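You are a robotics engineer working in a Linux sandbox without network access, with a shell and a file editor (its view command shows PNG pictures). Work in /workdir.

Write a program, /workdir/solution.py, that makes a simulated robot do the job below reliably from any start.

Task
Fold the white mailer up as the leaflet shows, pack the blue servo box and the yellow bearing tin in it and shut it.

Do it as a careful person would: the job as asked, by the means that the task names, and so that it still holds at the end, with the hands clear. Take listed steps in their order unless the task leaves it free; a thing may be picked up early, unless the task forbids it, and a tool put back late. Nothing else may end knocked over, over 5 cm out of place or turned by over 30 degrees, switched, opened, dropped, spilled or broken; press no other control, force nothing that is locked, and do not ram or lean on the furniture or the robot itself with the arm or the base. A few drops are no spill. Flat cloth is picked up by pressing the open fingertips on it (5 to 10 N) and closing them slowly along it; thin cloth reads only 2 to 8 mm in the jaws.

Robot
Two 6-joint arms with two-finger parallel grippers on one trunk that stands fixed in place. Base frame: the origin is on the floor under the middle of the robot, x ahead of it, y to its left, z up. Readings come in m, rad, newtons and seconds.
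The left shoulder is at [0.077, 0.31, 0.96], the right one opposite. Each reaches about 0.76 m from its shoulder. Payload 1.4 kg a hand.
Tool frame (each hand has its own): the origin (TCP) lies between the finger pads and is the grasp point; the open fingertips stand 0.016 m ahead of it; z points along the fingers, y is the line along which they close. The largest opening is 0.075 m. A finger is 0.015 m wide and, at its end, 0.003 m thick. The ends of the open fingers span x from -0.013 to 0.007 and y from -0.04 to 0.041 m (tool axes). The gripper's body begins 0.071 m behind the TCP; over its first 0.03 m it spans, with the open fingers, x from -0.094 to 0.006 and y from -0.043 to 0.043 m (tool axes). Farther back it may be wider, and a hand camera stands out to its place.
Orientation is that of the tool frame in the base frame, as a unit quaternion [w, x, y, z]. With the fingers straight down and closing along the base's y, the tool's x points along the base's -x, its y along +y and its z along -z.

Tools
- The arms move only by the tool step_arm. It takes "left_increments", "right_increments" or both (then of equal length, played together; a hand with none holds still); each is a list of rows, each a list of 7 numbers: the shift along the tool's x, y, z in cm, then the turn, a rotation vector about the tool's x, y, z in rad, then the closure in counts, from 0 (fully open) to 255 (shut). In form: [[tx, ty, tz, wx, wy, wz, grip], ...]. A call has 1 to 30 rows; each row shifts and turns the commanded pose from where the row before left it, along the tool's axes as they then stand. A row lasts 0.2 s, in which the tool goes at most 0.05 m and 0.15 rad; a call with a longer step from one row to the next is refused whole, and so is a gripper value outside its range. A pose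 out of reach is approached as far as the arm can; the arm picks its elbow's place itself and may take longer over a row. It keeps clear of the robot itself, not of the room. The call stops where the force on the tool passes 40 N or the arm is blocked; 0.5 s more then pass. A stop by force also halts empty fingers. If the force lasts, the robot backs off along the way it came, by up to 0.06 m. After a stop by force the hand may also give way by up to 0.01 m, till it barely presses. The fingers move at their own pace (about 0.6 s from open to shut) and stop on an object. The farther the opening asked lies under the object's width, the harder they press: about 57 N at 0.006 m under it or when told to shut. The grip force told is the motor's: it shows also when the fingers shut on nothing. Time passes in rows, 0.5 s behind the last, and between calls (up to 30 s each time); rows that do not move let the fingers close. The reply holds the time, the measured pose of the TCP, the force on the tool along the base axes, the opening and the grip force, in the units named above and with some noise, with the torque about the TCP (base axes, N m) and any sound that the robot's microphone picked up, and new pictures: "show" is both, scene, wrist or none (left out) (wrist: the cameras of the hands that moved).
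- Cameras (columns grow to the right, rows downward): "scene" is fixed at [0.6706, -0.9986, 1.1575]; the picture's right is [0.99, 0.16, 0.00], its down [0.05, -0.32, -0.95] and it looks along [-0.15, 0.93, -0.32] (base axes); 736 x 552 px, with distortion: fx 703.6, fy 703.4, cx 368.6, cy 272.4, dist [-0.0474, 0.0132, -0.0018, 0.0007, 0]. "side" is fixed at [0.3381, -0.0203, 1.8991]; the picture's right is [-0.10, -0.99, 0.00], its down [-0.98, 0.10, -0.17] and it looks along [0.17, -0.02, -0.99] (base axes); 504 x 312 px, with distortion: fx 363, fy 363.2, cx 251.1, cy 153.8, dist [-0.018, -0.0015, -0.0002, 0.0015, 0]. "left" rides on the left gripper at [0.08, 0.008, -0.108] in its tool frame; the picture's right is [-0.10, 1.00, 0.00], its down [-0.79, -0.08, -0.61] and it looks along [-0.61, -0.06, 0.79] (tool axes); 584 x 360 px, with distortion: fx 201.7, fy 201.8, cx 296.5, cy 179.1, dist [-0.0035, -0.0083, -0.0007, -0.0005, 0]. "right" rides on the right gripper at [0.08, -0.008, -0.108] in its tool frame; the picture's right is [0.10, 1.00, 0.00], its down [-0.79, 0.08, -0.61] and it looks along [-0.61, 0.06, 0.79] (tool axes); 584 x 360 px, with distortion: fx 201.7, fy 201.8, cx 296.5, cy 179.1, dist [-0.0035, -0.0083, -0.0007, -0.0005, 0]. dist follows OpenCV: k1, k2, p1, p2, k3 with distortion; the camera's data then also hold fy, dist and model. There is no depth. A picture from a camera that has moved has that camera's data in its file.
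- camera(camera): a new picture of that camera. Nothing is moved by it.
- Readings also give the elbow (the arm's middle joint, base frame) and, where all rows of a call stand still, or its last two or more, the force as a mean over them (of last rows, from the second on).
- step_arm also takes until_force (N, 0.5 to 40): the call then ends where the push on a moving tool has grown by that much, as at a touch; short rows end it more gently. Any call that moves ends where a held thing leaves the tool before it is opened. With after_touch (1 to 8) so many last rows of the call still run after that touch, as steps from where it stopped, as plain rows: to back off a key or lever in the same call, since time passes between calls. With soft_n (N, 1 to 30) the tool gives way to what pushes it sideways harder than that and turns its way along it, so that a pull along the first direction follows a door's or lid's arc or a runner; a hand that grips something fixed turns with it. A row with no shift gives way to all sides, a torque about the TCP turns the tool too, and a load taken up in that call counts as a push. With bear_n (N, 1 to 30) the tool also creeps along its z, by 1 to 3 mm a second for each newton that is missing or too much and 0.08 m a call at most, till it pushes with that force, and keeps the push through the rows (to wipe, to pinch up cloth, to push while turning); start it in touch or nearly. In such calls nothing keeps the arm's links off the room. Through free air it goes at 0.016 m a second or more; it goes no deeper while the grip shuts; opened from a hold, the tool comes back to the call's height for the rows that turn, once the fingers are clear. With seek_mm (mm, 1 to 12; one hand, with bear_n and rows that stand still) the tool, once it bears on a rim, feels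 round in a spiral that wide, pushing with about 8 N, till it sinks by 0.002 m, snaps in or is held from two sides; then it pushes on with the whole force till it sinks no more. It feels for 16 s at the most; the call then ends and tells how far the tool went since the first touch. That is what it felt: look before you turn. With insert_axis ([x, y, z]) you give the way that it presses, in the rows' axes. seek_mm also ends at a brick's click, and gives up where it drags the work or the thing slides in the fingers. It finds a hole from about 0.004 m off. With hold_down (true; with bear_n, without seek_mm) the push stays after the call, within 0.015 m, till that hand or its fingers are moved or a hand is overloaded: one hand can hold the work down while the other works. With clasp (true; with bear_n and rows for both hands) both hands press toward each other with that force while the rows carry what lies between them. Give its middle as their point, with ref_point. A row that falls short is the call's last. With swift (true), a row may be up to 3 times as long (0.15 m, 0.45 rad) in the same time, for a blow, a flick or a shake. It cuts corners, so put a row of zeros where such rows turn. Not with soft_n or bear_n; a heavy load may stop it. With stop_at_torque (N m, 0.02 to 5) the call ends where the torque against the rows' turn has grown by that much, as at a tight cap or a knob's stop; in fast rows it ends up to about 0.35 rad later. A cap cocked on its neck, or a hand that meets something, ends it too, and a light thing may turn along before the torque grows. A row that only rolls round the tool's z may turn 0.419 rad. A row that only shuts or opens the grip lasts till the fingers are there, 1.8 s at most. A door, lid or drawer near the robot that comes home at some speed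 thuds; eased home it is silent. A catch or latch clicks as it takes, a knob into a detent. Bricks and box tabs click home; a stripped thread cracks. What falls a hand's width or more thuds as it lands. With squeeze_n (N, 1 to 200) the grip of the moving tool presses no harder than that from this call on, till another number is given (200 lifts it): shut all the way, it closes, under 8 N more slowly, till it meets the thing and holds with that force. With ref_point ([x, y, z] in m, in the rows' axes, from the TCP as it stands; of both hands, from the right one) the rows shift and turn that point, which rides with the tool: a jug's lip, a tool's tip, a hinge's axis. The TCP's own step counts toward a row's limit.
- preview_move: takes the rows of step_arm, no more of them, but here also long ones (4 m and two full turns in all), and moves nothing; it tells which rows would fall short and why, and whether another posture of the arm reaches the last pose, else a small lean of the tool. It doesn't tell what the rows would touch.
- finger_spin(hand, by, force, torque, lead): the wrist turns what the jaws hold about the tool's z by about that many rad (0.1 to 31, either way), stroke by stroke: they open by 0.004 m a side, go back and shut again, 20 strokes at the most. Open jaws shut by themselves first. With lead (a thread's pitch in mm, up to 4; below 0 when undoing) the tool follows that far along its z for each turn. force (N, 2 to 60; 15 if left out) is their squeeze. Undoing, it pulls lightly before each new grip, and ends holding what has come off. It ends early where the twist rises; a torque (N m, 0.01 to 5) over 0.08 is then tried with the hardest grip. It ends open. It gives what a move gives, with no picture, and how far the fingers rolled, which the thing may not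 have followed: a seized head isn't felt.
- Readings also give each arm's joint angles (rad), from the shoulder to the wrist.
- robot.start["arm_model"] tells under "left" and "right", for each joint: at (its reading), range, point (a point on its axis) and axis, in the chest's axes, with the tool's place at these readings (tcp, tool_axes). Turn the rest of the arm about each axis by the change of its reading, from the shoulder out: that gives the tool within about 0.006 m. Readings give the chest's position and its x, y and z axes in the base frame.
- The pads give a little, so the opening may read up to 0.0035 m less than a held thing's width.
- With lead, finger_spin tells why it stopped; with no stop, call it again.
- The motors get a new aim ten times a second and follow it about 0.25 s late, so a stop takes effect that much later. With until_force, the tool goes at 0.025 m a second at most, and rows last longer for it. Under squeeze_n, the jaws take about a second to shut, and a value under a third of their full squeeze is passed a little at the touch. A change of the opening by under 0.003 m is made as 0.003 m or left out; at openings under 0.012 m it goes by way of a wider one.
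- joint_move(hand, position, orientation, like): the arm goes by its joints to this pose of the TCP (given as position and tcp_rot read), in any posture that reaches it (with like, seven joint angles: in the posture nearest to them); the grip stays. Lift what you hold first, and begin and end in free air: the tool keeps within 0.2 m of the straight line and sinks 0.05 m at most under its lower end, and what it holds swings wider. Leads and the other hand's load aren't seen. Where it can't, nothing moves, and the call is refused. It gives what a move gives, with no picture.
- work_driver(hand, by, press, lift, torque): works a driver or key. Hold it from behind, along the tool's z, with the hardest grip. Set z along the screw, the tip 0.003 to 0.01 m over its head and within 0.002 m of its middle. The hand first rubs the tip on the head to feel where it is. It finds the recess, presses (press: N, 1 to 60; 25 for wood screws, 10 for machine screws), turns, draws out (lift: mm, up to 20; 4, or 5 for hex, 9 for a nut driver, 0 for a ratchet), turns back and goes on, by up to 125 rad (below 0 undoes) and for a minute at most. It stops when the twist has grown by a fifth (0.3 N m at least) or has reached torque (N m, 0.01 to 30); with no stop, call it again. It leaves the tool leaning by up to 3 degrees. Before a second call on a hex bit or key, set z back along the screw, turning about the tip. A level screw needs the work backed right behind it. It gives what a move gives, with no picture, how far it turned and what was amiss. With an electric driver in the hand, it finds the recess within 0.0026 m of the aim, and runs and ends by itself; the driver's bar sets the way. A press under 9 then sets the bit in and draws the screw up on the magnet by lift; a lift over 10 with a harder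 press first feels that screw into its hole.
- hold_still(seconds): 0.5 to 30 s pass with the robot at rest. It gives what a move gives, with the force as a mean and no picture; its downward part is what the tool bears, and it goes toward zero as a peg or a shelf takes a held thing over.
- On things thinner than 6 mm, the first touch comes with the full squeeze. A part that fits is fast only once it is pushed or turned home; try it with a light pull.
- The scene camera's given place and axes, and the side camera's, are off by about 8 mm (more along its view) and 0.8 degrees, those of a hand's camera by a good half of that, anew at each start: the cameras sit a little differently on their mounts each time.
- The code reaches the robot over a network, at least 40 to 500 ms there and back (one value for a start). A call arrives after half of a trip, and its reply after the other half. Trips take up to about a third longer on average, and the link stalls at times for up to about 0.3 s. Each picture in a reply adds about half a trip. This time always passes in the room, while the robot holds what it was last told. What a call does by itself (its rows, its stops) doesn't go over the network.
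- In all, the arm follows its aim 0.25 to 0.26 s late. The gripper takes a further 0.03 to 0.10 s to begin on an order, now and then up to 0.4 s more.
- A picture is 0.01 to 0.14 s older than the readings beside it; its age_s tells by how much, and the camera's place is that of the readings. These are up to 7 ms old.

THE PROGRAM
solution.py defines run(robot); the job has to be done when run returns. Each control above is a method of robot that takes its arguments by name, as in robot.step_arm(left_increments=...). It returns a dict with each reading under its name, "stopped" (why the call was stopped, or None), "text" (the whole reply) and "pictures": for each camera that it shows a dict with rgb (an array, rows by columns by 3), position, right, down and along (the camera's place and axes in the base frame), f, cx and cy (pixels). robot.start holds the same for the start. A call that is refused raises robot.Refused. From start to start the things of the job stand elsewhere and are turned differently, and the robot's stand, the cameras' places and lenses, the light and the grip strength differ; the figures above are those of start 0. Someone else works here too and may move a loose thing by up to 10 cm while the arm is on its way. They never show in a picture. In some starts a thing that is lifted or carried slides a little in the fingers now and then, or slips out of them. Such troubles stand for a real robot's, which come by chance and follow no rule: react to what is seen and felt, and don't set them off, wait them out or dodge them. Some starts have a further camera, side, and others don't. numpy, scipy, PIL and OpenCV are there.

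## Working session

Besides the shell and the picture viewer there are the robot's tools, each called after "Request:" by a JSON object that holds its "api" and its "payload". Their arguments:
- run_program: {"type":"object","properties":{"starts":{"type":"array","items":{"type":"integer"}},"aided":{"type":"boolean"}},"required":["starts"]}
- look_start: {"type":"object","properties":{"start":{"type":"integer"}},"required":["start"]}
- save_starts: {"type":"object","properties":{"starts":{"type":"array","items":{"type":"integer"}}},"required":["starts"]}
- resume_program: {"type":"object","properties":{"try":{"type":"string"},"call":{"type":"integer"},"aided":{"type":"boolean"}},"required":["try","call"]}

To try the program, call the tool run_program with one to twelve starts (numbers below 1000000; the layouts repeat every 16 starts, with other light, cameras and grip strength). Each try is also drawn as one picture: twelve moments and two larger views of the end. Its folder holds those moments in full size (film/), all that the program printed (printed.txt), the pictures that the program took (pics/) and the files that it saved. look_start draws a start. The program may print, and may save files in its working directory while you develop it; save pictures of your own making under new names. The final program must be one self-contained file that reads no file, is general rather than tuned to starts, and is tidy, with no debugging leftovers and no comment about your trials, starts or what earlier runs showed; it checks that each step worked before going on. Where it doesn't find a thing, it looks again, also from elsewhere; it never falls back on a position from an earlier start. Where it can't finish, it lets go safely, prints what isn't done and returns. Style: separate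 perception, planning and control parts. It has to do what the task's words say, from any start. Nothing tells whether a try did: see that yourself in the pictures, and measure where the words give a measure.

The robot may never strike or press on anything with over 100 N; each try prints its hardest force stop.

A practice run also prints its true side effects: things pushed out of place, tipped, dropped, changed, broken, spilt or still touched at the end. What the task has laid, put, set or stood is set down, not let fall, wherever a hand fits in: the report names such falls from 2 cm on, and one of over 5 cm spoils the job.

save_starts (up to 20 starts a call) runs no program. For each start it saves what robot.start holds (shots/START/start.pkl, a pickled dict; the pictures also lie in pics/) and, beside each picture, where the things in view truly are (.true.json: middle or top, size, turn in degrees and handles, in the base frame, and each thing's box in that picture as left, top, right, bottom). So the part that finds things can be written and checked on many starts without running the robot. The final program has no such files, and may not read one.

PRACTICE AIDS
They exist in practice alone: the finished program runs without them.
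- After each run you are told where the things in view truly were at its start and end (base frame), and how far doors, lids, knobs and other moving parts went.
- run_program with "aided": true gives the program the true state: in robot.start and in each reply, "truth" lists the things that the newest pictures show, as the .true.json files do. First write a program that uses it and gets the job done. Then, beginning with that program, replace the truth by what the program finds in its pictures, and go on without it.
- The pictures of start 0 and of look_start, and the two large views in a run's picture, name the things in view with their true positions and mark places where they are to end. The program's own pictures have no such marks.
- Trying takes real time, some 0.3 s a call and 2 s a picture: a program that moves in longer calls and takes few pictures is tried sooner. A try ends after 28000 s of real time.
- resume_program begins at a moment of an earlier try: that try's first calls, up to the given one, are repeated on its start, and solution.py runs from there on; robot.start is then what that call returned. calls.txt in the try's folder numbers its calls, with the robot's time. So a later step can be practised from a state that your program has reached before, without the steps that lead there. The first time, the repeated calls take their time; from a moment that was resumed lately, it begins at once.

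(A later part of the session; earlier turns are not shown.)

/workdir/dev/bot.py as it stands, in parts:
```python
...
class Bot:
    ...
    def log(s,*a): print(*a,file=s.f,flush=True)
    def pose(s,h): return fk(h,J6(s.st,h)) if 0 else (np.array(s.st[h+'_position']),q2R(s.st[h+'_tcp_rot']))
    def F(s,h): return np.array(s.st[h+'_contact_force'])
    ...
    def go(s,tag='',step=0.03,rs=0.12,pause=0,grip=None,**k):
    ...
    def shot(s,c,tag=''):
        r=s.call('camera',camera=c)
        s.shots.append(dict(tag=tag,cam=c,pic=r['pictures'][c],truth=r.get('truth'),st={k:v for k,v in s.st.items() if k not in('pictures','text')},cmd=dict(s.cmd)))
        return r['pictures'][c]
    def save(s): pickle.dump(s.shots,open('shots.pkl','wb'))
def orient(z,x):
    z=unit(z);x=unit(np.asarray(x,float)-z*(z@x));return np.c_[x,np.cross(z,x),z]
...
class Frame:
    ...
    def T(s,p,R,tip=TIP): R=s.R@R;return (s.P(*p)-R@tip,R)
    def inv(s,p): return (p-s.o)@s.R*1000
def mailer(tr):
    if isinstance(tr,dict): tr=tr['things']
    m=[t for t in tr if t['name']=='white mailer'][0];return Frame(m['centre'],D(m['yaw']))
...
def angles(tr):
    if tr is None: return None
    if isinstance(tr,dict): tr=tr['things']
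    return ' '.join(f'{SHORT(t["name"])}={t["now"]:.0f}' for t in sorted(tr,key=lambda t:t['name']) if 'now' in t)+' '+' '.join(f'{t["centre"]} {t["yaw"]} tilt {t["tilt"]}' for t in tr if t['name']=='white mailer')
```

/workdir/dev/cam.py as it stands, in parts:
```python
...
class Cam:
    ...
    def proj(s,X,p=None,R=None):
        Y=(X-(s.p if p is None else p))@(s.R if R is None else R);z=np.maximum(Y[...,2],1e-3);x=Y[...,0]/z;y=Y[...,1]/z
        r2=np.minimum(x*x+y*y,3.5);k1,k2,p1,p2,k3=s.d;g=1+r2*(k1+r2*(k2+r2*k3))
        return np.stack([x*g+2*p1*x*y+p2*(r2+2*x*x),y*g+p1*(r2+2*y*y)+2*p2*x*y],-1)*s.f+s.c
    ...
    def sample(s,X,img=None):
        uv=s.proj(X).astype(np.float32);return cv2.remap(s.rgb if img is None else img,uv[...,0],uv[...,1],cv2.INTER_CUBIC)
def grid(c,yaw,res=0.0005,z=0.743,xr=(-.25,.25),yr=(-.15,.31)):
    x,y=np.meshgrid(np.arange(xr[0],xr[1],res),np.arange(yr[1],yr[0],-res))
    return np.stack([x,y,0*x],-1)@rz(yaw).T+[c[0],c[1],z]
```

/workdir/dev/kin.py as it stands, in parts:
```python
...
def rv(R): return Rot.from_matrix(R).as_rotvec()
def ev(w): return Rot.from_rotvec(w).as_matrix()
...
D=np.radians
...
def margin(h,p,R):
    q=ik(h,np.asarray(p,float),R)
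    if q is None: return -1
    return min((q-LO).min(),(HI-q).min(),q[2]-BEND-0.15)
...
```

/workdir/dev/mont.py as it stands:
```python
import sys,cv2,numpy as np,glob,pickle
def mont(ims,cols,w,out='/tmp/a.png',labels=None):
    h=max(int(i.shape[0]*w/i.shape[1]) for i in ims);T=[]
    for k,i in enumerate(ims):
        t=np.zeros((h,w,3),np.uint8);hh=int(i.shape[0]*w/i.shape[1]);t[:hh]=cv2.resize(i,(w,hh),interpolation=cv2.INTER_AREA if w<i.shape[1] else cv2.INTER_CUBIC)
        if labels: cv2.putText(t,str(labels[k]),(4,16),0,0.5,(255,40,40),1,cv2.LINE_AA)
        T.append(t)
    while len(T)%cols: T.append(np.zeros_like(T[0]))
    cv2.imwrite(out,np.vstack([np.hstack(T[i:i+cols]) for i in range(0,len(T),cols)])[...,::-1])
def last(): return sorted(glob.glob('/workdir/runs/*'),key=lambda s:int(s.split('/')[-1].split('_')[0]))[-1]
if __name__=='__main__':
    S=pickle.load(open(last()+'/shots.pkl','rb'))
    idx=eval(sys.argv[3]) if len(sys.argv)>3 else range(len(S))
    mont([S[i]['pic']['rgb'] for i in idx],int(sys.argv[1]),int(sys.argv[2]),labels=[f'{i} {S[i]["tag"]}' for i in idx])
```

Request:
{"api": "run_program", "payload": {"starts": [1], "aided": true}}

```text
start 1: the program ran to its end; ended at 29 s after 29 calls; force stops 0; side effects: parcel is still touched; picture: runs/005_start1/film.png
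truly, at the start (base frame, m): white mailer middle [0.379, -0.068, 0.741], turned -93.0 degrees; blue servo box middle [0.455, 0.297, 0.75], turned -53.0 degrees; white mailer inside top [0.383, -0.068, 0.743], turned -93.0 degrees; yellow bearing tin middle [0.441, -0.378, 0.748], turned 55.0 degrees; white mailer left front ear middle [0.301, 0.056, 0.741], turned to -0.0 degrees (shut 90.0, open 0.0); white mailer left outer wall middle [0.386, 0.06, 0.741], turned to -0.0 degrees (shut 90.0, open 0.0); white mailer left wall top middle [0.387, 0.093, 0.741], turned to 0.0 degrees (shut 90.0, open 0.0); white mailer left inner wall middle [0.389, 0.125, 0.741], turned to 0.0 degrees (shut 90.0, open 0.0); white mailer front wall middle [0.293, -0.063, 0.741], turned to 0.0 degrees (shut 90.0, open 0.0); white mailer left back ear middle [0.47, 0.047, 0.741], turned to 0.0 degrees (shut 90.0, open 0.0); white mailer back wall middle [0.465, -0.073, 0.741], turned to -0.0 degrees (shut 90.0, open 0.0); white mailer right front ear middle [0.287, -0.183, 0.741], turned to -0.0 degrees (shut 90.0, open 0.0); white mailer right inner wall middle [0.368, -0.261, 0.741], turned to 0.0 degrees (shut 90.0, open 0.0); white mailer right outer wall middle [0.371, -0.196, 0.741], turned to -0.0 degrees (shut 90.0, open 0.0); white mailer left lid wing middle [0.556, 0.031, 0.741], turned to 0.0 degrees (shut 90.0, open 0.0); white mailer right wall top middle [0.37, -0.229, 0.741], turned to 0.0 degrees (shut 90.0, open 0.0)
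truly, at the end (base frame, m): white mailer middle [0.378, -0.067, 0.741], turned -93.0 degrees; blue servo box middle [0.455, 0.297, 0.75], turned -53.0 degrees; white mailer inside top [0.382, -0.067, 0.743], turned -93.0 degrees; yellow bearing tin middle [0.446, -0.307, 0.748], turned 53.0 degrees; white mailer back wall middle [0.464, -0.072, 0.742], turned to 0.0 degrees (shut 90.0, open 0.0); white mailer front wall middle [0.293, -0.063, 0.742], turned to 0.1 degrees (shut 90.0, open 0.0); white mailer left outer wall middle [0.385, 0.061, 0.741], turned to 0.0 degrees (shut 90.0, open 0.0); white mailer right inner wall middle [0.368, -0.26, 0.742], turned to 0.1 degrees (shut 90.0, open 0.0); white mailer right outer wall middle [0.372, -0.195, 0.742], turned to 0.0 degrees (shut 90.0, open 0.0); white mailer left back ear middle [0.469, 0.048, 0.742], turned to 0.0 degrees (shut 90.0, open 0.0); white mailer left front ear middle [0.3, 0.057, 0.742], turned to 0.0 degrees (shut 90.0, open 0.0); white mailer right wall top middle [0.37, -0.228, 0.742], turned to -0.1 degrees (shut 90.0, open 0.0); white mailer right back ear middle [0.457, -0.191, 0.742], turned to 0.0 degrees (shut 90.0, open 0.0); white mailer left wall top middle [0.387, 0.093, 0.742], turned to -0.0 degrees (shut 90.0, open 0.0); white mailer right front ear middle [0.287, -0.182, 0.742], turned to 0.0 degrees (shut 90.0, open 0.0); white mailer lid middle [0.549, -0.076, 0.742], turned to -0.0 degrees (shut 90.0, open 0.0)
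truly, parts that move: white mailer left front ear turns from 90 (shut) to 0 (open) degrees: -0 at the start, -0 to -0 on the way, 0 at the end; white mailer left outer wall turns from 90 (shut) to 0 (open) degrees: -0 at the start, -0 to -0 on the way, 0 at the end; white mailer left wall top turns from 90 (shut) to 0 (open) degrees: 0 at the start, 0 to 0 on the way, -0 at the end; white mailer left inner wall turns from 90 (shut) to 0 (open) degrees: 0 at the start, 0 to 0 on the way, 0 at the end; white mailer front wall turns from 90 (shut) to 0 (open) degrees: 0 at the start, 0 to 0.1 on the way, 0.1 at the end; white mailer left back ear turns from 90 (shut) to 0 (open) degrees: 0 at the start, 0 to 0 on the way, 0 at the end; white mailer back wall turns from 90 (shut) to 0 (open) degrees: -0 at the start, -0 to -0 on the way, 0 at the end; white mailer right front ear turns from 90 (shut) to 0 (open) degrees: -0 at the start, -0 to -0 on the way, 0 at the end
```

```bash
cd /workdir; cat > dev/lg <<'E'
#!/bin/bash
d=$(ls -d /workdir/runs/* | sort -V | tail -1); sed 's/  */ /g;s/\[ /[/g' $d/log.txt | cut -c1-${1:-200}
E
chmod +x dev/lg; dev/lg; python3 dev/mont.py 3 584 "[0,2,4,6,8,10,11,13,14]"
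```

```text
#1 t=3.4 l p [380.4 -51.6 838.9] e [0.7 3.3 3.2] r [0.2 -0.1 0.7] F [-4.8 6.8 -0.5] w 0.075 
#1 t=3.4 r p [362.7 -328.9 908.5] e [-2.7 -1.3 2.5] r [-0. -0.1 -0.1] F [-4.8 -0.1 -0.2] w 0.075 
#2 t=5.9 l p [384.3 -56. 760.1] e [4.6 -1.1 19.4] r [-0.4 -0.7 0.6] F [-0.7 0.9 6.7] w 0.075 
BW=-0 FW=0 LBE=0 LFE=0 LOW=0 LWT=-0 L=-0 RBE=0 RFE=0 RIW=-0 ROW=0 RWT=-0 [0.379, -0.068, 0.741] -93.0 tilt 0
#3 t=8.2 r p [365.7 -308. 821.8] e [-0.7 0.4 0.7] r [-0.9 -0.2 0.3] F [-4.1 2.2 1.7] w 0.075 
#4 t=10.4 r p [368.1 -307.4 776.2] e [1.4 -4. 5.1] r [-0.9 -0.5 0.1] F [-0.7 0.3 3.4] w 0.075 
down BW=-0 FW=0 LBE=0 LFE=0 LOW=0 LWT=-0 L=-0 RBE=0 RFE=0 RIW=-0 ROW=0 RWT=-0 [0.379, -0.068, 0.741] -93.0 tilt 0
#6 t=12.2 r p [370.2 -291.2 777.5] e [2.8 -2.8 4.4] r [0.3 -0.3 -0.5] F [1.9 -2.7 2.6] w 0.0747 
x230 BW=-0 FW=0 LBE=0 LFE=0 LOW=0 LWT=-0 L=-0 RBE=0 RFE=0 RIW=-0 ROW=0 RWT=-0 [0.379, -0.068, 0.741] -93.0 tilt 0
[232.3726 2.9888 -3.6785]
#8 t=13.9 r p [370.4 -282.5 777.5] e [2.4 -4.1 4.4] r [0.2 -0.3 -0.7] F [2. -3.4 2.2] w 0.0747 
x220 BW=-0 FW=0 LBE=0 LFE=0 LOW=0 LWT=-0 L=-0 RBE=0 RFE=0 RIW=-0 ROW=0 RWT=-0 [0.379, -0.068, 0.741] -93.0 tilt 0
[223.7852 2.6916 -3.6541]
#10 t=15.5 r p [371.7 -272. 777.6] e [3.2 -3.5 4.5] r [0.3 -0.3 -0.7] F [0.7 -3.6 3.3] w 0.0747 
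x210 BW=-0 FW=0 LBE=0 LFE=0 LOW=0 LWT=-0 L=-0 RBE=0 RFE=0 RIW=-0 ROW=0 RWT=-0 [0.379, -0.068, 0.741] -93.0 tilt 0
[213.1205 3.438 -3.5786]
#12 t=16.9 r p [372.2 -261.2 777.6] e [3.2 -2.7 4.5] r [0.3 -0.5 -0.6] F [0.5 -2.4 3.5] w 0.0747 
x200 BW=-0 FW=0 LBE=0 LFE=0 LOW=0 LWT=-0 L=-0 RBE=0 RFE=0 RIW=-0 ROW=0 RWT=-0 [0.379, -0.068, 0.741] -93.0 tilt 0
[202.306 3.5451 -3.5786]
#14 t=18.6 r p [373. -251.5 777.3] e [3.5 -3. 4.2] r [0.3 -0.5 -0.5] F [2.2 -2.7 2.9] w 0.0747 
x190 BW=-0 FW=0 LBE=0 LFE=0 LOW=0 LWT=-0 L=-0 RBE=0 RFE=0 RIW=-0 ROW=0 RWT=-0 [0.379, -0.068, 0.741] -93.0 tilt 0
[192.6147 3.8915 -3.8701]
#16 t=20.6 r p [375. -233.7 777.4] e [4.4 -5.2 4.3] r [-0.1 -0.4 -0.9] F [1.7 -2.8 2.6] w 0.0747 
x170 BW=0 FW=0 LBE=0 LFE=0 LOW=0 LWT=-0 L=0 RBE=0 RFE=0 RIW=0 ROW=0 RWT=-0 [0.378, -0.067, 0.741] -93.0 tilt 0
[174.9924 4.8635 -3.7131]
#18 t=22.2 r p [368.5 -229.4 797. ] e [-2.1 -0.9 -4.1] r [0.2 0.7 -0.3] F [2. -1.7 -1.5] w 0.075 
x170 BW=0 FW=0 LBE=0 LFE=0 LOW=0 LWT=-0 L=0 RBE=0 RFE=0 RIW=0 ROW=0 RWT=-0 [0.378, -0.067, 0.741] -93.0 tilt 0
#21 t=24.2 r p [370.3 -210.9 826.7] e [-1.3 -2.4 -4.4] r [-0.3 0.3 -0.1] F [2.8 -1.8 -0.5] w 0.075 
x150 BW=0 FW=0 LBE=0 LFE=0 LOW=0 LWT=-0 L=-0 RBE=0 RFE=0 RIW=0 ROW=0 RWT=-0 [0.378, -0.067, 0.741] -93.0 tilt 0
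#24 t=26.2 r p [372.6 -181. 847. ] e [-0.6 -2.4 -4.1] r [-0.6 0.5 -0.1] F [1.4 -1.6 -0.6] w 0.075 
x120 BW=0 FW=0 LBE=0 LFE=0 LOW=0 LWT=-0 L=-0 RBE=0 RFE=0 RIW=0 ROW=0 RWT=-0 [0.378, -0.067, 0.741] -93.0 tilt 0
#27 t=28.9 r p [367.2 -307.1 853.8] e [0.8 1.3 2.7] r [-0.1 -0.5 -0.1] F [-2.7 2.1 1.3] w 0.075 
back BW=0 FW=0 LBE=0 LFE=0 LOW=0 LWT=-0 L=-0 RBE=0 RFE=0 RIW=0 ROW=0 RWT=-0 [0.378, -0.067, 0.741] -93.0 tilt 0
```

View /tmp/a.png

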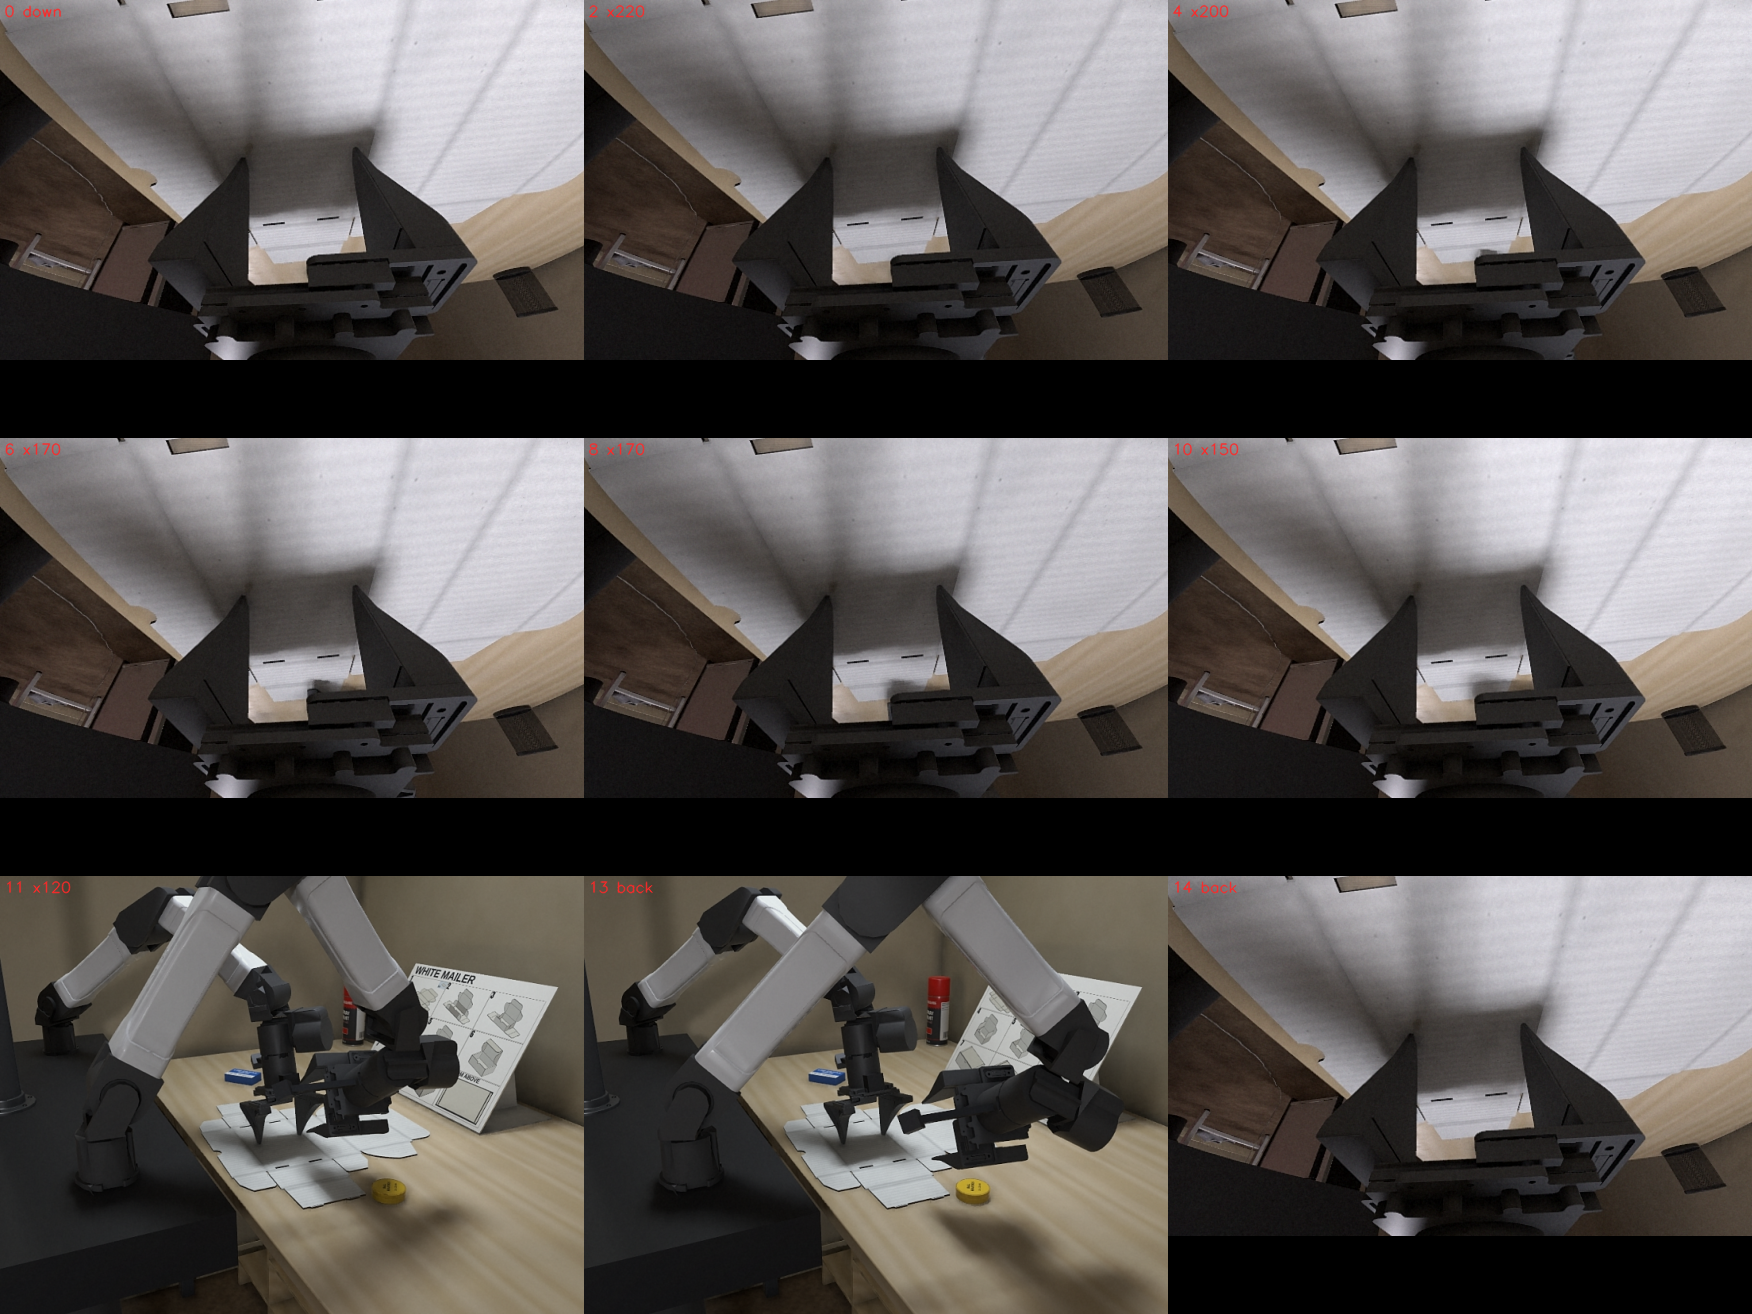

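```bash
cd /workdir && cat > solution.py <<'E'
import sys,os
sys.path.insert(0,'/workdir/dev')
from bot import *
def run(robot):
    b=Bot(robot);M=mailer(robot.start['truth']);b.report=lambda *a:None
    def st(tag):
        p,Q=b.pose('right');tr=b.st['truth']
        b.log(tag,np.round(M.inv(p+Q@tip),1),b.F('right'),[w for w in angles(tr).split() if w[:3] in('RIW','ROW','RWT')],mailer(tr).o[:2],b.st['stopped'] or '')
    RL=orient([0.2,0,-1],[-1,0,0])
    b.go(left=M.T((-10,0,80),RL),right=M.T((260,0,150),orient([0,0,-1],[0,-1,0])),grip={'left':0,'right':0})
    b.go(left=M.T((-10,0,-20),RL),step=0.015,pause=2);b.shot('scene')
    for name,t,g,xh in(('open55',55,0,[0,-1,0]),('shut55',55,255,[0,-1,0]),('A30',30,255,[-1,0,0]),('vert',0,255,[0,-1,0])):
        M=mailer(b.st['truth'])
        t=D(t);R=orient([-np.sin(t),0,-np.cos(t)],xh);tip=np.array([0,np.sign(-R[2,1])*0.039*(g==0),0.016])
        if min(margin('right',*M.T((x,0,0),R,tip)) for x in(250,200))<0: b.log(name,'no reach');continue
        b.log('---',name)
        b.go(right=M.T((250,0,60),R,tip),grip={'right':g})
        b.go(right=M.T((240,0,-12),R,tip),step=0.01,pause=2);st('down')
        for x in(225,215,205):
            b.go(right=M.T((x,0,-10),R,tip),step=0.005,pause=1);st(x)
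        b.shot('scene',name);b.shot('right',name)
        for x,z in((205,0),(205,10),(200,25),(185,35)):
            b.go(right=M.T((x,0,z),R,tip),step=0.005,pause=1);st((x,z))
        b.shot('scene',name)
        b.go(right=M.T((250,0,35),R,tip),step=0.02,pause=1);st('back')
    b.save()
E
```

```text
(no output)
```

Request:
{"api": "run_program", "payload": {"starts": [2], "aided": true}}

```text
start 2: the program ran to its end; ended at 73 s after 55 calls; force stops 0; side effects: parcel is still touched; picture: runs/006_start2/film.png
truly, at the start (base frame, m): white mailer middle [0.41, 0.05, 0.741], turned -77.0 degrees; blue servo box middle [0.467, 0.336, 0.75], turned -33.0 degrees; white mailer inside top [0.414, 0.051, 0.743], turned -77.0 degrees; yellow bearing tin middle [0.488, -0.346, 0.748], turned 44.0 degrees; white mailer right front ear middle [0.354, -0.086, 0.741], turned to -0.0 degrees (shut 90.0, open 0.0); white mailer right outer wall middle [0.438, -0.075, 0.741], turned to -0.0 degrees (shut 90.0, open 0.0); white mailer right wall top middle [0.445, -0.107, 0.741], turned to 0.0 degrees (shut 90.0, open 0.0); white mailer right inner wall middle [0.453, -0.138, 0.741], turned to 0.0 degrees (shut 90.0, open 0.0); white mailer front wall middle [0.326, 0.031, 0.741], turned to 0.0 degrees (shut 90.0, open 0.0); white mailer right back ear middle [0.519, -0.048, 0.741], turned to 0.0 degrees (shut 90.0, open 0.0); white mailer back wall middle [0.494, 0.069, 0.741], turned to -0.0 degrees (shut 90.0, open 0.0); white mailer left front ear middle [0.301, 0.148, 0.741], turned to -0.0 degrees (shut 90.0, open 0.0); white mailer left outer wall middle [0.381, 0.175, 0.741], turned to -0.0 degrees (shut 90.0, open 0.0);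 white mailer right lid wing middle [0.601, -0.018, 0.741], turned to 0.0 degrees (shut 90.0, open 0.0); white mailer left inner wall middle [0.367, 0.238, 0.741], turned to 0.0 degrees (shut 90.0, open 0.0); white mailer left wall top middle [0.374, 0.207, 0.741], turned to 0.0 degrees (shut 90.0, open 0.0)
truly, at the end (base frame, m): white mailer middle [0.409, 0.051, 0.741], turned -77.0 degrees; blue servo box middle [0.467, 0.336, 0.75], turned -33.0 degrees; white mailer inside top [0.413, 0.051, 0.743], turned -77.0 degrees; yellow bearing tin middle [0.488, -0.346, 0.748], turned 44.0 degrees; white mailer right inner wall middle [0.452, -0.138, 0.743], turned to 1.3 degrees (shut 90.0, open 0.0); white mailer back wall middle [0.493, 0.07, 0.741], turned to -0.0 degrees (shut 90.0, open 0.0); white mailer front wall middle [0.326, 0.032, 0.742], turned to 0.1 degrees (shut 90.0, open 0.0); white mailer right wall top middle [0.445, -0.106, 0.742], turned to 1.2 degrees (shut 90.0, open 0.0); white mailer left outer wall middle [0.381, 0.175, 0.742], turned to 0.0 degrees (shut 90.0, open 0.0); white mailer left back ear middle [0.465, 0.186, 0.742], turned to 0.0 degrees (shut 90.0, open 0.0); white mailer right outer wall middle [0.438, -0.074, 0.742], turned to 0.3 degrees (shut 90.0, open 0.0); white mailer left front ear middle [0.3, 0.149, 0.742], turned to 0.0 degrees (shut 90.0, open 0.0); white mailer left wall top middle [0.374, 0.207, 0.742], turned to -0.0 degrees (shut 90.0, open 0.0); white mailer right back ear middle [0.519, -0.048, 0.742], turned to 0.0 degrees (shut 90.0, open 0.0); white mailer right front ear middle [0.353, -0.085, 0.742], turned to 0.0 degrees (shut 90.0, open 0.0); white mailer lid middle [0.576, 0.088, 0.742], turned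 to -0.0 degrees (shut 90.0, open 0.0)
truly, parts that move: white mailer right front ear turns from 90 (shut) to 0 (open) degrees: -0 at the start, -0 to -0 on the way, 0 at the end; white mailer right outer wall turns from 90 (shut) to 0 (open) degrees: -0 at the start, -0 to 1 on the way, 0.3 at the end; white mailer right wall top turns from 90 (shut) to 0 (open) degrees: 0 at the start, -0.1 to 1.2 on the way, 1.2 at the end; white mailer right inner wall turns from 90 (shut) to 0 (open) degrees: 0 at the start, 0 to 1.3 on the way, 1.3 at the end; white mailer front wall turns from 90 (shut) to 0 (open) degrees: 0 at the start, 0 to 0.1 on the way, 0.1 at the end; white mailer right back ear turns from 90 (shut) to 0 (open) degrees: 0 at the start, 0 to 0 on the way, 0 at the end; white mailer back wall turns from 90 (shut) to 0 (open) degrees: -0 at the start, -0 to -0 on the way, -0 at the end; white mailer left front ear turns from 90 (shut) to 0 (open) degrees: -0 at the start, -0 to -0 on the way, 0 at the end
```

```bash
cd /workdir; dev/lg; python3 dev/mont.py 3 584 "range(1,7)"
```

```text
--- open55
down [244.6 3.4 -5.2] [0.4 -1.4 2.2] ['RIW=-0', 'ROW=0', 'RWT=-0'] [0.41 0.05] 
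225 [241.5 4.3 -4.2] [4.5 -5.5 3.3] ['RIW=-0', 'ROW=0', 'RWT=-0'] [0.41 0.05] 
215 [233.6 5.8 -4.1] [4.9 -6.3 3.9] ['RIW=-0', 'ROW=0', 'RWT=-0'] [0.41 0.05] 
205 [223.2 7.4 -3.5] [4.7 -5.5 3.1] ['RIW=-0', 'ROW=0', 'RWT=-0'] [0.41 0.05] 
(205, 0) [215.3 5.5 -2.2] [5.6 -3.9 0.5] ['RIW=0', 'ROW=0', 'RWT=-0'] [0.41 0.05] 
(205, 10) [215.4 5. -0.3] [4.5 -1.6 -1. ] ['RIW=0', 'ROW=0', 'RWT=-0'] [0.41 0.05] 
(200, 25) [203.5 -2.3 14.9] [3. -1.2 -1.6] ['RIW=0', 'ROW=0', 'RWT=-0'] [0.41 0.05] 
(185, 35) [188.6 -2.9 27.8] [3.7 -0.2 -0.4] ['RIW=0', 'ROW=0', 'RWT=-0'] [0.41 0.05] 
back [248.9 2.4 38.1] [-4. 1.7 0.3] ['RIW=0', 'ROW=0', 'RWT=-0'] [0.41 0.05] 
--- shut55
down [241.2 2.7 -6.3] [-3.6 -1.1 2.7] ['RIW=0', 'ROW=0', 'RWT=-0'] [0.41 0.05] 
225 [235.4 2.9 -5.6] [4.5 -5.3 1.1] ['RIW=0', 'ROW=0', 'RWT=-0'] [0.41 0.05] 
215 [225.1 3.5 -5.4] [4.1 -4.2 1.2] ['RIW=0', 'ROW=0', 'RWT=-0'] [0.41 0.05] 
205 [217. 4.3 -4.8] [6.6 -7.1 1.6] ['RIW=0', 'ROW=0', 'RWT=-0'] [0.41 0.05] 
(205, 0) [215.4 3.6 -3.7] [3.9 -4.6 -0.4] ['RIW=0', 'ROW=0', 'RWT=-0'] [0.41 0.05] 
(205, 10) [214.3 2.5 -0. ] [2.5 -2.9 -1.7] ['RIW=0', 'ROW=0', 'RWT=0'] [0.41 0.05] 
(200, 25) [202.7 0.5 16.4] [3.9 -1. -1.7] ['RIW=0', 'ROW=1', 'RWT=0'] [0.41 0.05] 
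(185, 35) [186.4 -2.4 27.2] [4. -0.6 -2.4] ['RIW=0', 'ROW=1', 'RWT=0'] [0.41 0.05] 
back [248. 5.1 39.2] [-2.3 1.1 0. ] ['RIW=0', 'ROW=1', 'RWT=0'] [0.41 0.05] 
--- A30
down [242.9 3.9 0.1] [-0.4 -1.7 4.8] ['RIW=0', 'ROW=1', 'RWT=0'] [0.41 0.05] 
225 [240.4 5.2 0.4] [2.6 -5.7 3.7] ['RIW=0', 'ROW=1', 'RWT=0'] [0.41 0.05] 
215 [235.7 7.4 0.8] [3.2 -7.8 4.9] ['RIW=0', 'ROW=1', 'RWT=0'] [0.41 0.05] 
205 [229.7 9.4 1. ] [3.7 -9.7 5.7] ['RIW=0', 'ROW=1', 'RWT=0'] [0.41 0.05] 
(205, 0) [213.3 7.4 2.8] [3.5 -1. 1.4] ['RIW=-0', 'ROW=0', 'RWT=-0'] [0.409 0.051] 
(205, 10) [212. 5.7 4.6] [6.2 -2.2 -2.6] ['RIW=-0', 'ROW=0', 'RWT=-0'] [0.409 0.051] 
(200, 25) [203.1 -0.6 16.9] [2.8 -0.4 -1. ] ['RIW=-0', 'ROW=0', 'RWT=-0'] [0.409 0.051] 
(185, 35) [188.1 -1.6 28.3] [2.4 -0.4 -1.1] ['RIW=-0', 'ROW=0', 'RWT=-0'] [0.409 0.051] 
back [248.9 1.5 38.1] [-4.8 1. 0.9] ['RIW=-0', 'ROW=0', 'RWT=-0'] [0.409 0.051] 
--- vert
down [241. 5. -1.1] [1.5 -0.3 3.8] ['RIW=-0', 'ROW=0', 'RWT=-0'] [0.409 0.051] 
225 [238.5 4.8 -0.7] [0.2 -3.3 3.4] ['RIW=-0', 'ROW=0', 'RWT=-0'] [0.409 0.051] 
215 [221.6 3.8 -0.9] [-1.8 -0.6 2.6] ['RIW=-0', 'ROW=0', 'RWT=-0'] [0.409 0.051] 
205 [219.1 3.6 -0.6] [-2.9 -3.9 2.2] ['RIW=-0', 'ROW=0', 'RWT=-0'] [0.409 0.051] 
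(205, 0) [212.4 2.6 0.4] [-1.7 -1.2 0.1] ['RIW=-0', 'ROW=0', 'RWT=-0'] [0.409 0.051] 
(205, 10) [212.4 2. 3.6] [0.9 -1.3 -1.7] ['RIW=-0', 'ROW=1', 'RWT=0'] [0.409 0.051] 
(200, 25) [205.6 -2.6 17. ] [0.9 0.4 -1.4] ['RIW=1', 'ROW=0', 'RWT=1'] [0.409 0.051] 
(185, 35) [189. -4.1 26.8] [1.9 0.8 -1.8] ['RIW=1', 'ROW=0', 'RWT=1'] [0.409 0.051] 
back [251.2 -3.8 28.8] [1.2 1.1 -0.4] ['RIW=1', 'ROW=0', 'RWT=1'] [0.409 0.051] 
```

View /tmp/a.png

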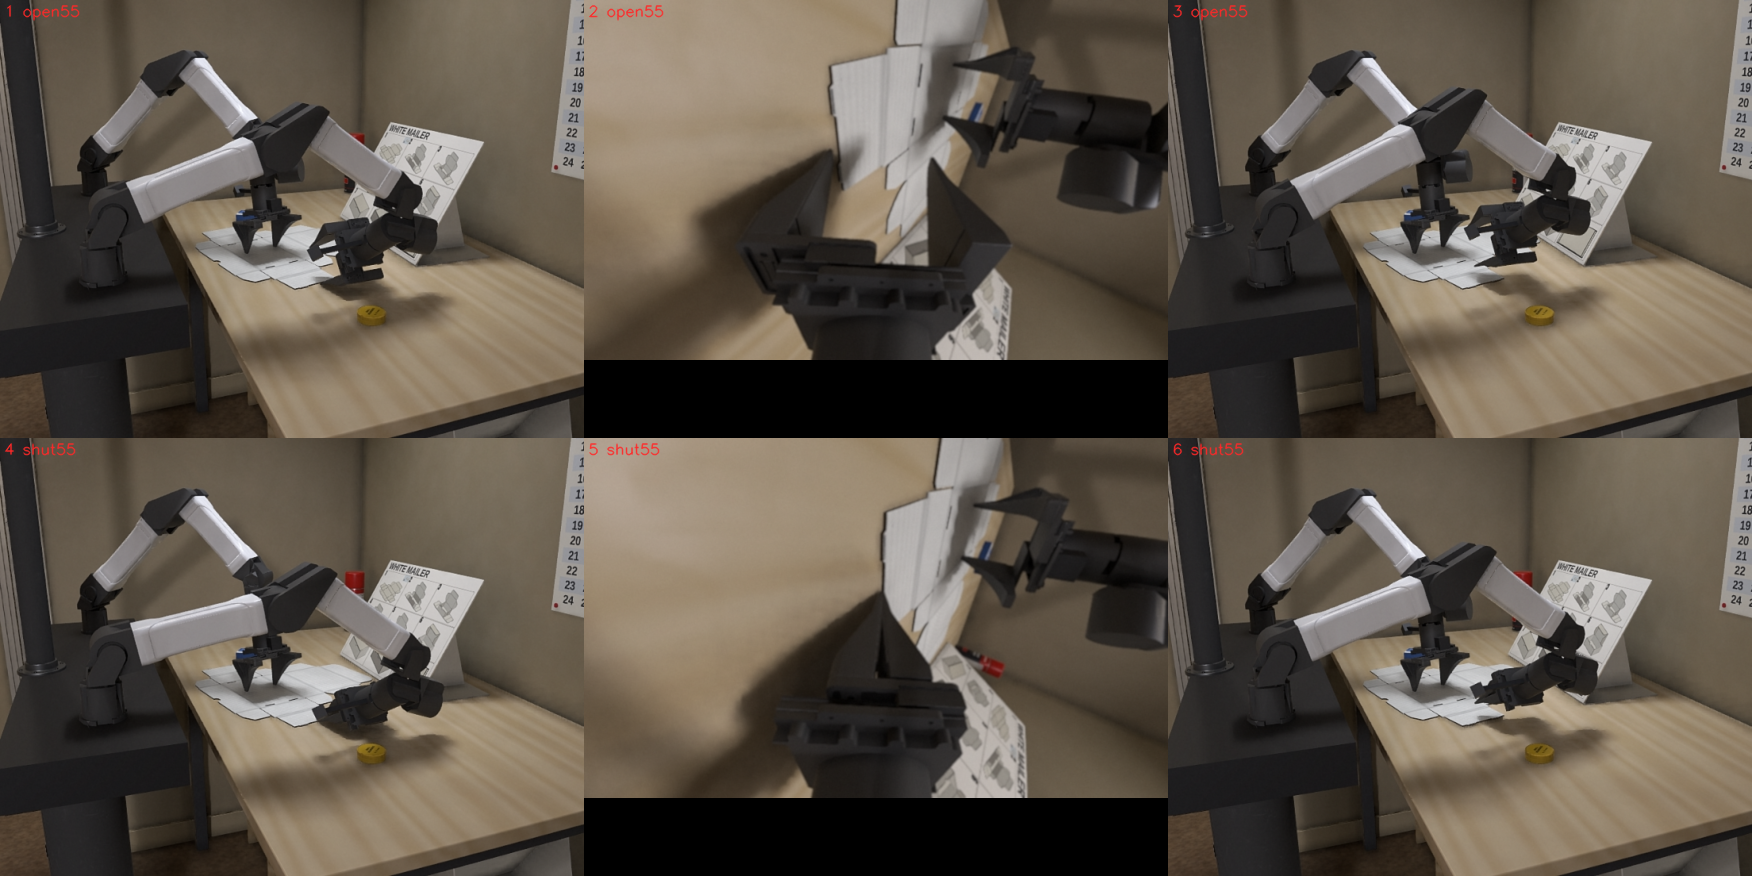

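```bash
cd /workdir; cat > dev/flat.py <<'E'
from cam import *
from scipy.ndimage import map_coordinates,gaussian_filter
from scipy.optimize import least_squares
HALF=np.array([(10,-115),(95,-115),(95,-113.5),(121,-111),(145,-96),(145,-62),(143,-59),(145,-57.5),(157.3,-57),(157.3,-53),(164,-53),(221.5,-50.5),(221.5,50.5),(164,53),(157.3,53),(157.3,57),(145,57.5),(143,59),(145,62),(145,96),(121,111),(95,113.5),(87,117),(99,120),(116,135),(130,160),(130,195),(87,213),(85,224),(82,225),(82,257),(79.3,267),(72,274.3),(62,277)],float)
def outline(half=HALF,step=4,minlen=9):
    P=[];N=[]
    segs=[(a,b) for a,b in zip(half[:-1],half[1:])]+[(half[-1],np.array([0,half[-1][1]]))]
    for a,b in segs:
        L=np.linalg.norm(b-a)
        if L<minlen or (abs(abs(a[1])-57.3)<1 and abs(b[1]-a[1])<1): continue
        n=max(1,int(L/step))
        for t in (np.arange(n)+.5)/n:
            p=a+(b-a)*t;m=np.array([b[1]-a[1],a[0]-b[0]])/L
            if p[0]>220 and 16<abs(p[1])<43: continue
            P+=[p,p*[-1,1]];N+=[m,m*[-1,1]]
    P=np.array(P)/1000;N=np.array(N)
    return np.c_[P,np.full(len(P),0.0029)],np.c_[N,np.zeros(len(N))]
def feat(rgb):
    f=rgb.astype(np.float32)
    return gaussian_filter(np.log(f[...,2]+15),0.7),gaussian_filter(f.mean(2),0.7)
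def fitcam(c,X,N,verbose=False):
    B,G=feat(c.rgb);x=np.zeros(6);H,W=B.shape
    pose=lambda x:(c.p+x[:3],ev(x[3:])@c.R)
    f=c.rgb.astype(np.float32);ch=gaussian_filter(np.log((f[...,2]+8)/(f[...,0]+8)),1.0)
    dark=cv2.dilate((G<0.45*np.percentile(G,80)).astype(np.uint8),np.ones((5,5)))
    dark=cv2.dilate(cv2.morphologyEx((G<0.45*np.percentile(G,80)).astype(np.uint8),cv2.MORPH_OPEN,np.ones((5,5))),np.ones((9,9)))
    for it,rad in enumerate((25,16,10,6,4,3,3)):
        uv=c.proj(X,*pose(x));n=c.proj(X+0.001*N,*pose(x))-uv;t=c.proj(X+0.001*np.cross([0,0,1],N),*pose(x))-uv
        m=np.c_[t[:,1],-t[:,0]];m/=np.linalg.norm(m,axis=1)[:,None]+1e-9;m*=np.sign((m*n).sum(1))[:,None]
        s=np.arange(-rad-1,rad+1.01,0.5);Q=uv[:,None]+s[None,:,None]*m[:,None]
        im=ch if it<3 else B
        pr=map_coordinates(im,[Q[...,1],Q[...,0]],order=1,mode='nearest');g=pr[:,:-2]-pr[:,2:];s=s[1:-1]
        k=np.clip(g.argmax(1),1,len(s)-2);i=np.arange(len(k));a,b,d=g[i,k-1],g[i,k],g[i,k+1]
        off=s[k]+0.5*np.clip(0.5*(a-d)/(a-2*b+d-1e-9),-1,1);E=uv+off[:,None]*m
        ok=(b>0.04)&(E[:,0]>3)&(E[:,0]<W-4)&(E[:,1]>3)&(E[:,1]<H-4)&(np.abs(uv-[W/2,H/2])<[W/2,H/2]).all(1)
        ok&=dark[np.clip(E[:,1].astype(int),0,H-1),np.clip(E[:,0].astype(int),0,W-1)]==0
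        r=least_squares(lambda x:np.r_[((c.proj(X[ok],*pose(x))-E[ok])*m[ok]).sum(1),x[:3]*20,x[3:]*4],x,loss='cauchy',f_scale=max(0.5,rad/6),x_scale=0.01);x=r.x
    res=r.fun[:-6];J=r.jac;cov=np.linalg.inv(J.T@J)*0.3**2*4
    return pose(x),res,ok,np.sqrt(np.diag(cov)),cov
E
cat > dev/t2.py <<'E'
from flat import *
import pickle
from bot import Frame
S=pickle.load(open('/workdir/runs/004_start1/shots.pkl','rb'));M=Frame([.379,-.068],D(-93))
X,N=outline();X=X@M.R.T+M.o;N=N@M.R.T
G=grid(M.o,D(-93),res=0.00025,z=0.7429,xr=(-.24,.24),yr=(-.125,.29));acc=0;wt=0;out=[]
for i,s in enumerate(S):
    c=Cam(s['pic']);(p,R),res,ok,sd,cov=fitcam(c,X,N)
    print(i,s['cam'],ok.sum(),(abs(res)<1).sum(),'%.2f'%np.median(abs(res)),np.round((p-c.p)*1000,1),np.round(np.degrees(rv(R@c.R.T)),1),np.round(sd[:3].max()*1000,1))
    out.append((p,R,cov,(abs(res)<1).mean()))
    c.p,c.R=p,R
    if i>1 and (abs(res)<1).mean()>.7 and sd[:3].max()<0.0015:
        im=c.sample(G).astype(float);uv=c.proj(G);ins=(uv[...,0]>2)&(uv[...,0]<581)&(uv[...,1]>2)&(uv[...,1]<357)
        g=im.mean(2);w=ins*(cv2.erode((cv2.blur(g,(25,25))>90).astype(np.uint8),np.ones((31,31))))*((p[2]-.74)/np.linalg.norm(G-p,axis=2)**2)**6
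        acc=acc+im*w[...,None];wt=wt+w
pickle.dump(out,open('/tmp/fit004.pkl','wb'))
acc=acc+acc[:,::-1];wt=wt+wt[:,::-1]
im=(acc/(wt[...,None]+1e-9)).clip(0,255).astype(np.uint8)[:,940:].copy()
for v in range(0,240,10): cv2.line(im,(20+v*4,0),(20+v*4,8+8*(v%50==0)),(255,0,0))
for p in HALF: cv2.circle(im,(int(20+p[0]*4),int((290-p[1])*4)),2,(255,0,0),-1)
cv2.imwrite('/tmp/a.png',im[...,::-1])
E
python3 dev/t2.py | sed 's/  */ /g'
```

```text
0 side 297 255 0.18 [-4.7 22.5 -8.5] [-1.7 -0.7 0.1] 16.9
1 scene 315 265 0.19 [ 0.2 -3.4 -0.7] [-0.8 -0.1 -0.3] 1.2
2 left 205 174 0.23 [-0.5 1.5 -4.3] [-1.4 -1.7 -0. ] 0.8
3 left 233 183 0.28 [-3.3 -3.7 -9.8] [-0.5 -2.4 -0.4] 1.4
4 left 147 90 0.59 [ 1. -9.7 -3.6] [ 1.2 -1.8 0.4] 2.5
5 left 206 162 0.34 [-0.4 -0.4 -6.9] [-1.2 -1.7 -0.1] 0.7
6 left 109 89 0.39 [ 5. 0.3 -3.5] [-0.5 -0.1 -0.6] 1.1
7 left 203 158 0.20 [ -2.8 -10.5 -5.8] [-0.5 -1.9 0.3] 1.0
8 left 208 179 0.19 [-1.7 -3.5 -5.2] [-0.4 -1.8 -0.3] 1.1
9 left 221 170 0.28 [-2. 0.2 -7.6] [-0.7 -1.9 -0.1] 0.8
10 left 170 147 0.25 [ -4.8 -10.2 -6.3] [-0.7 -2.5 0.1] 0.4
11 left 179 149 0.33 [-1.3 -0.9 -8.3] [-1.3 -1.9 -0.2] 0.8
12 left 194 136 0.42 [-0.7 -6. -6.9] [-0.9 -1.3 0.1] 1.3
13 left 169 132 0.35 [-1.5 -7.3 -2.1] [ 0.3 -1.6 -0.2] 0.4
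14 left 211 167 0.38 [ -6.7 -11.5 -2.9] [-0.3 -2. 0.4] 0.6
15 left 176 132 0.33 [ -8.9 -11.4 -8. ] [-0.7 -1.9 0.5] 1.0
16 left 156 118 0.26 [-10.6 -9.4 -5.4] [-0.9 -2. -0.1] 0.5
17 left 230 166 0.38 [-11.2 -6.6 -6.8] [-1. -2. 0.3] 0.5
18 right 165 138 0.31 [ -2.8 -12.4 -15.2] [ 0.3 2.8 -2.8] 0.4
19 right 185 139 0.32 [ 3.8 -1.2 -9. ] [ 0.7 2.4 -3.2] 0.5
20 right 171 143 0.18 [ 2. 4.1 -3.7] [-0.1 3.4 -3. ] 1.5
21 right 215 164 0.26 [ 9.1 2.9 -2. ] [-0.2 3.7 -3.4] 0.9
22 right 169 159 0.16 [-0.4 2.6 -6.3] [ 1.3 3.4 -2.6] 0.5
23 right 171 136 0.28 [ 4.3 -8.3 -9.4] [ 0.8 2.1 -3.8] 0.6
24 right 229 195 0.33 [ -4.8 -6.7 -10.1] [-0.2 2.2 -3.2] 0.7
25 right 189 165 0.20 [ -4.9 -2.4 -10.4] [ 0.9 3.2 -2.8] 0.3
26 right 191 154 0.29 [ -0.3 -6.7 -12.4] [-0.6 2.8 -3.1] 0.4
27 right 244 192 0.35 [ 5.8 -11.8 -14. ] [-0.5 1.6 -3.5] 0.8
28 right 136 128 0.22 [ 4. 8.7 -1.7] [-0.6 1.5 -2.2] 1.7
29 right 193 150 0.32 [13.9 -1.8 1.3] [ 2.1 3.9 -2. ] 1.2
30 right 115 103 0.21 [-2.2 -7.4 -7.2] [-0.6 3.2 -3. ] 0.8
31 right 240 190 0.25 [14.9 4. 1.2] [ 1.4 3.4 -2.5] 0.8
32 right 191 155 0.45 [ 2.4 -1.1 -8.8] [ 0.4 4.2 -3. ] 0.7
33 right 153 112 0.36 [ 11.3 -15.9 -17.4] [-0.2 3.5 -2.5] 1.0
```

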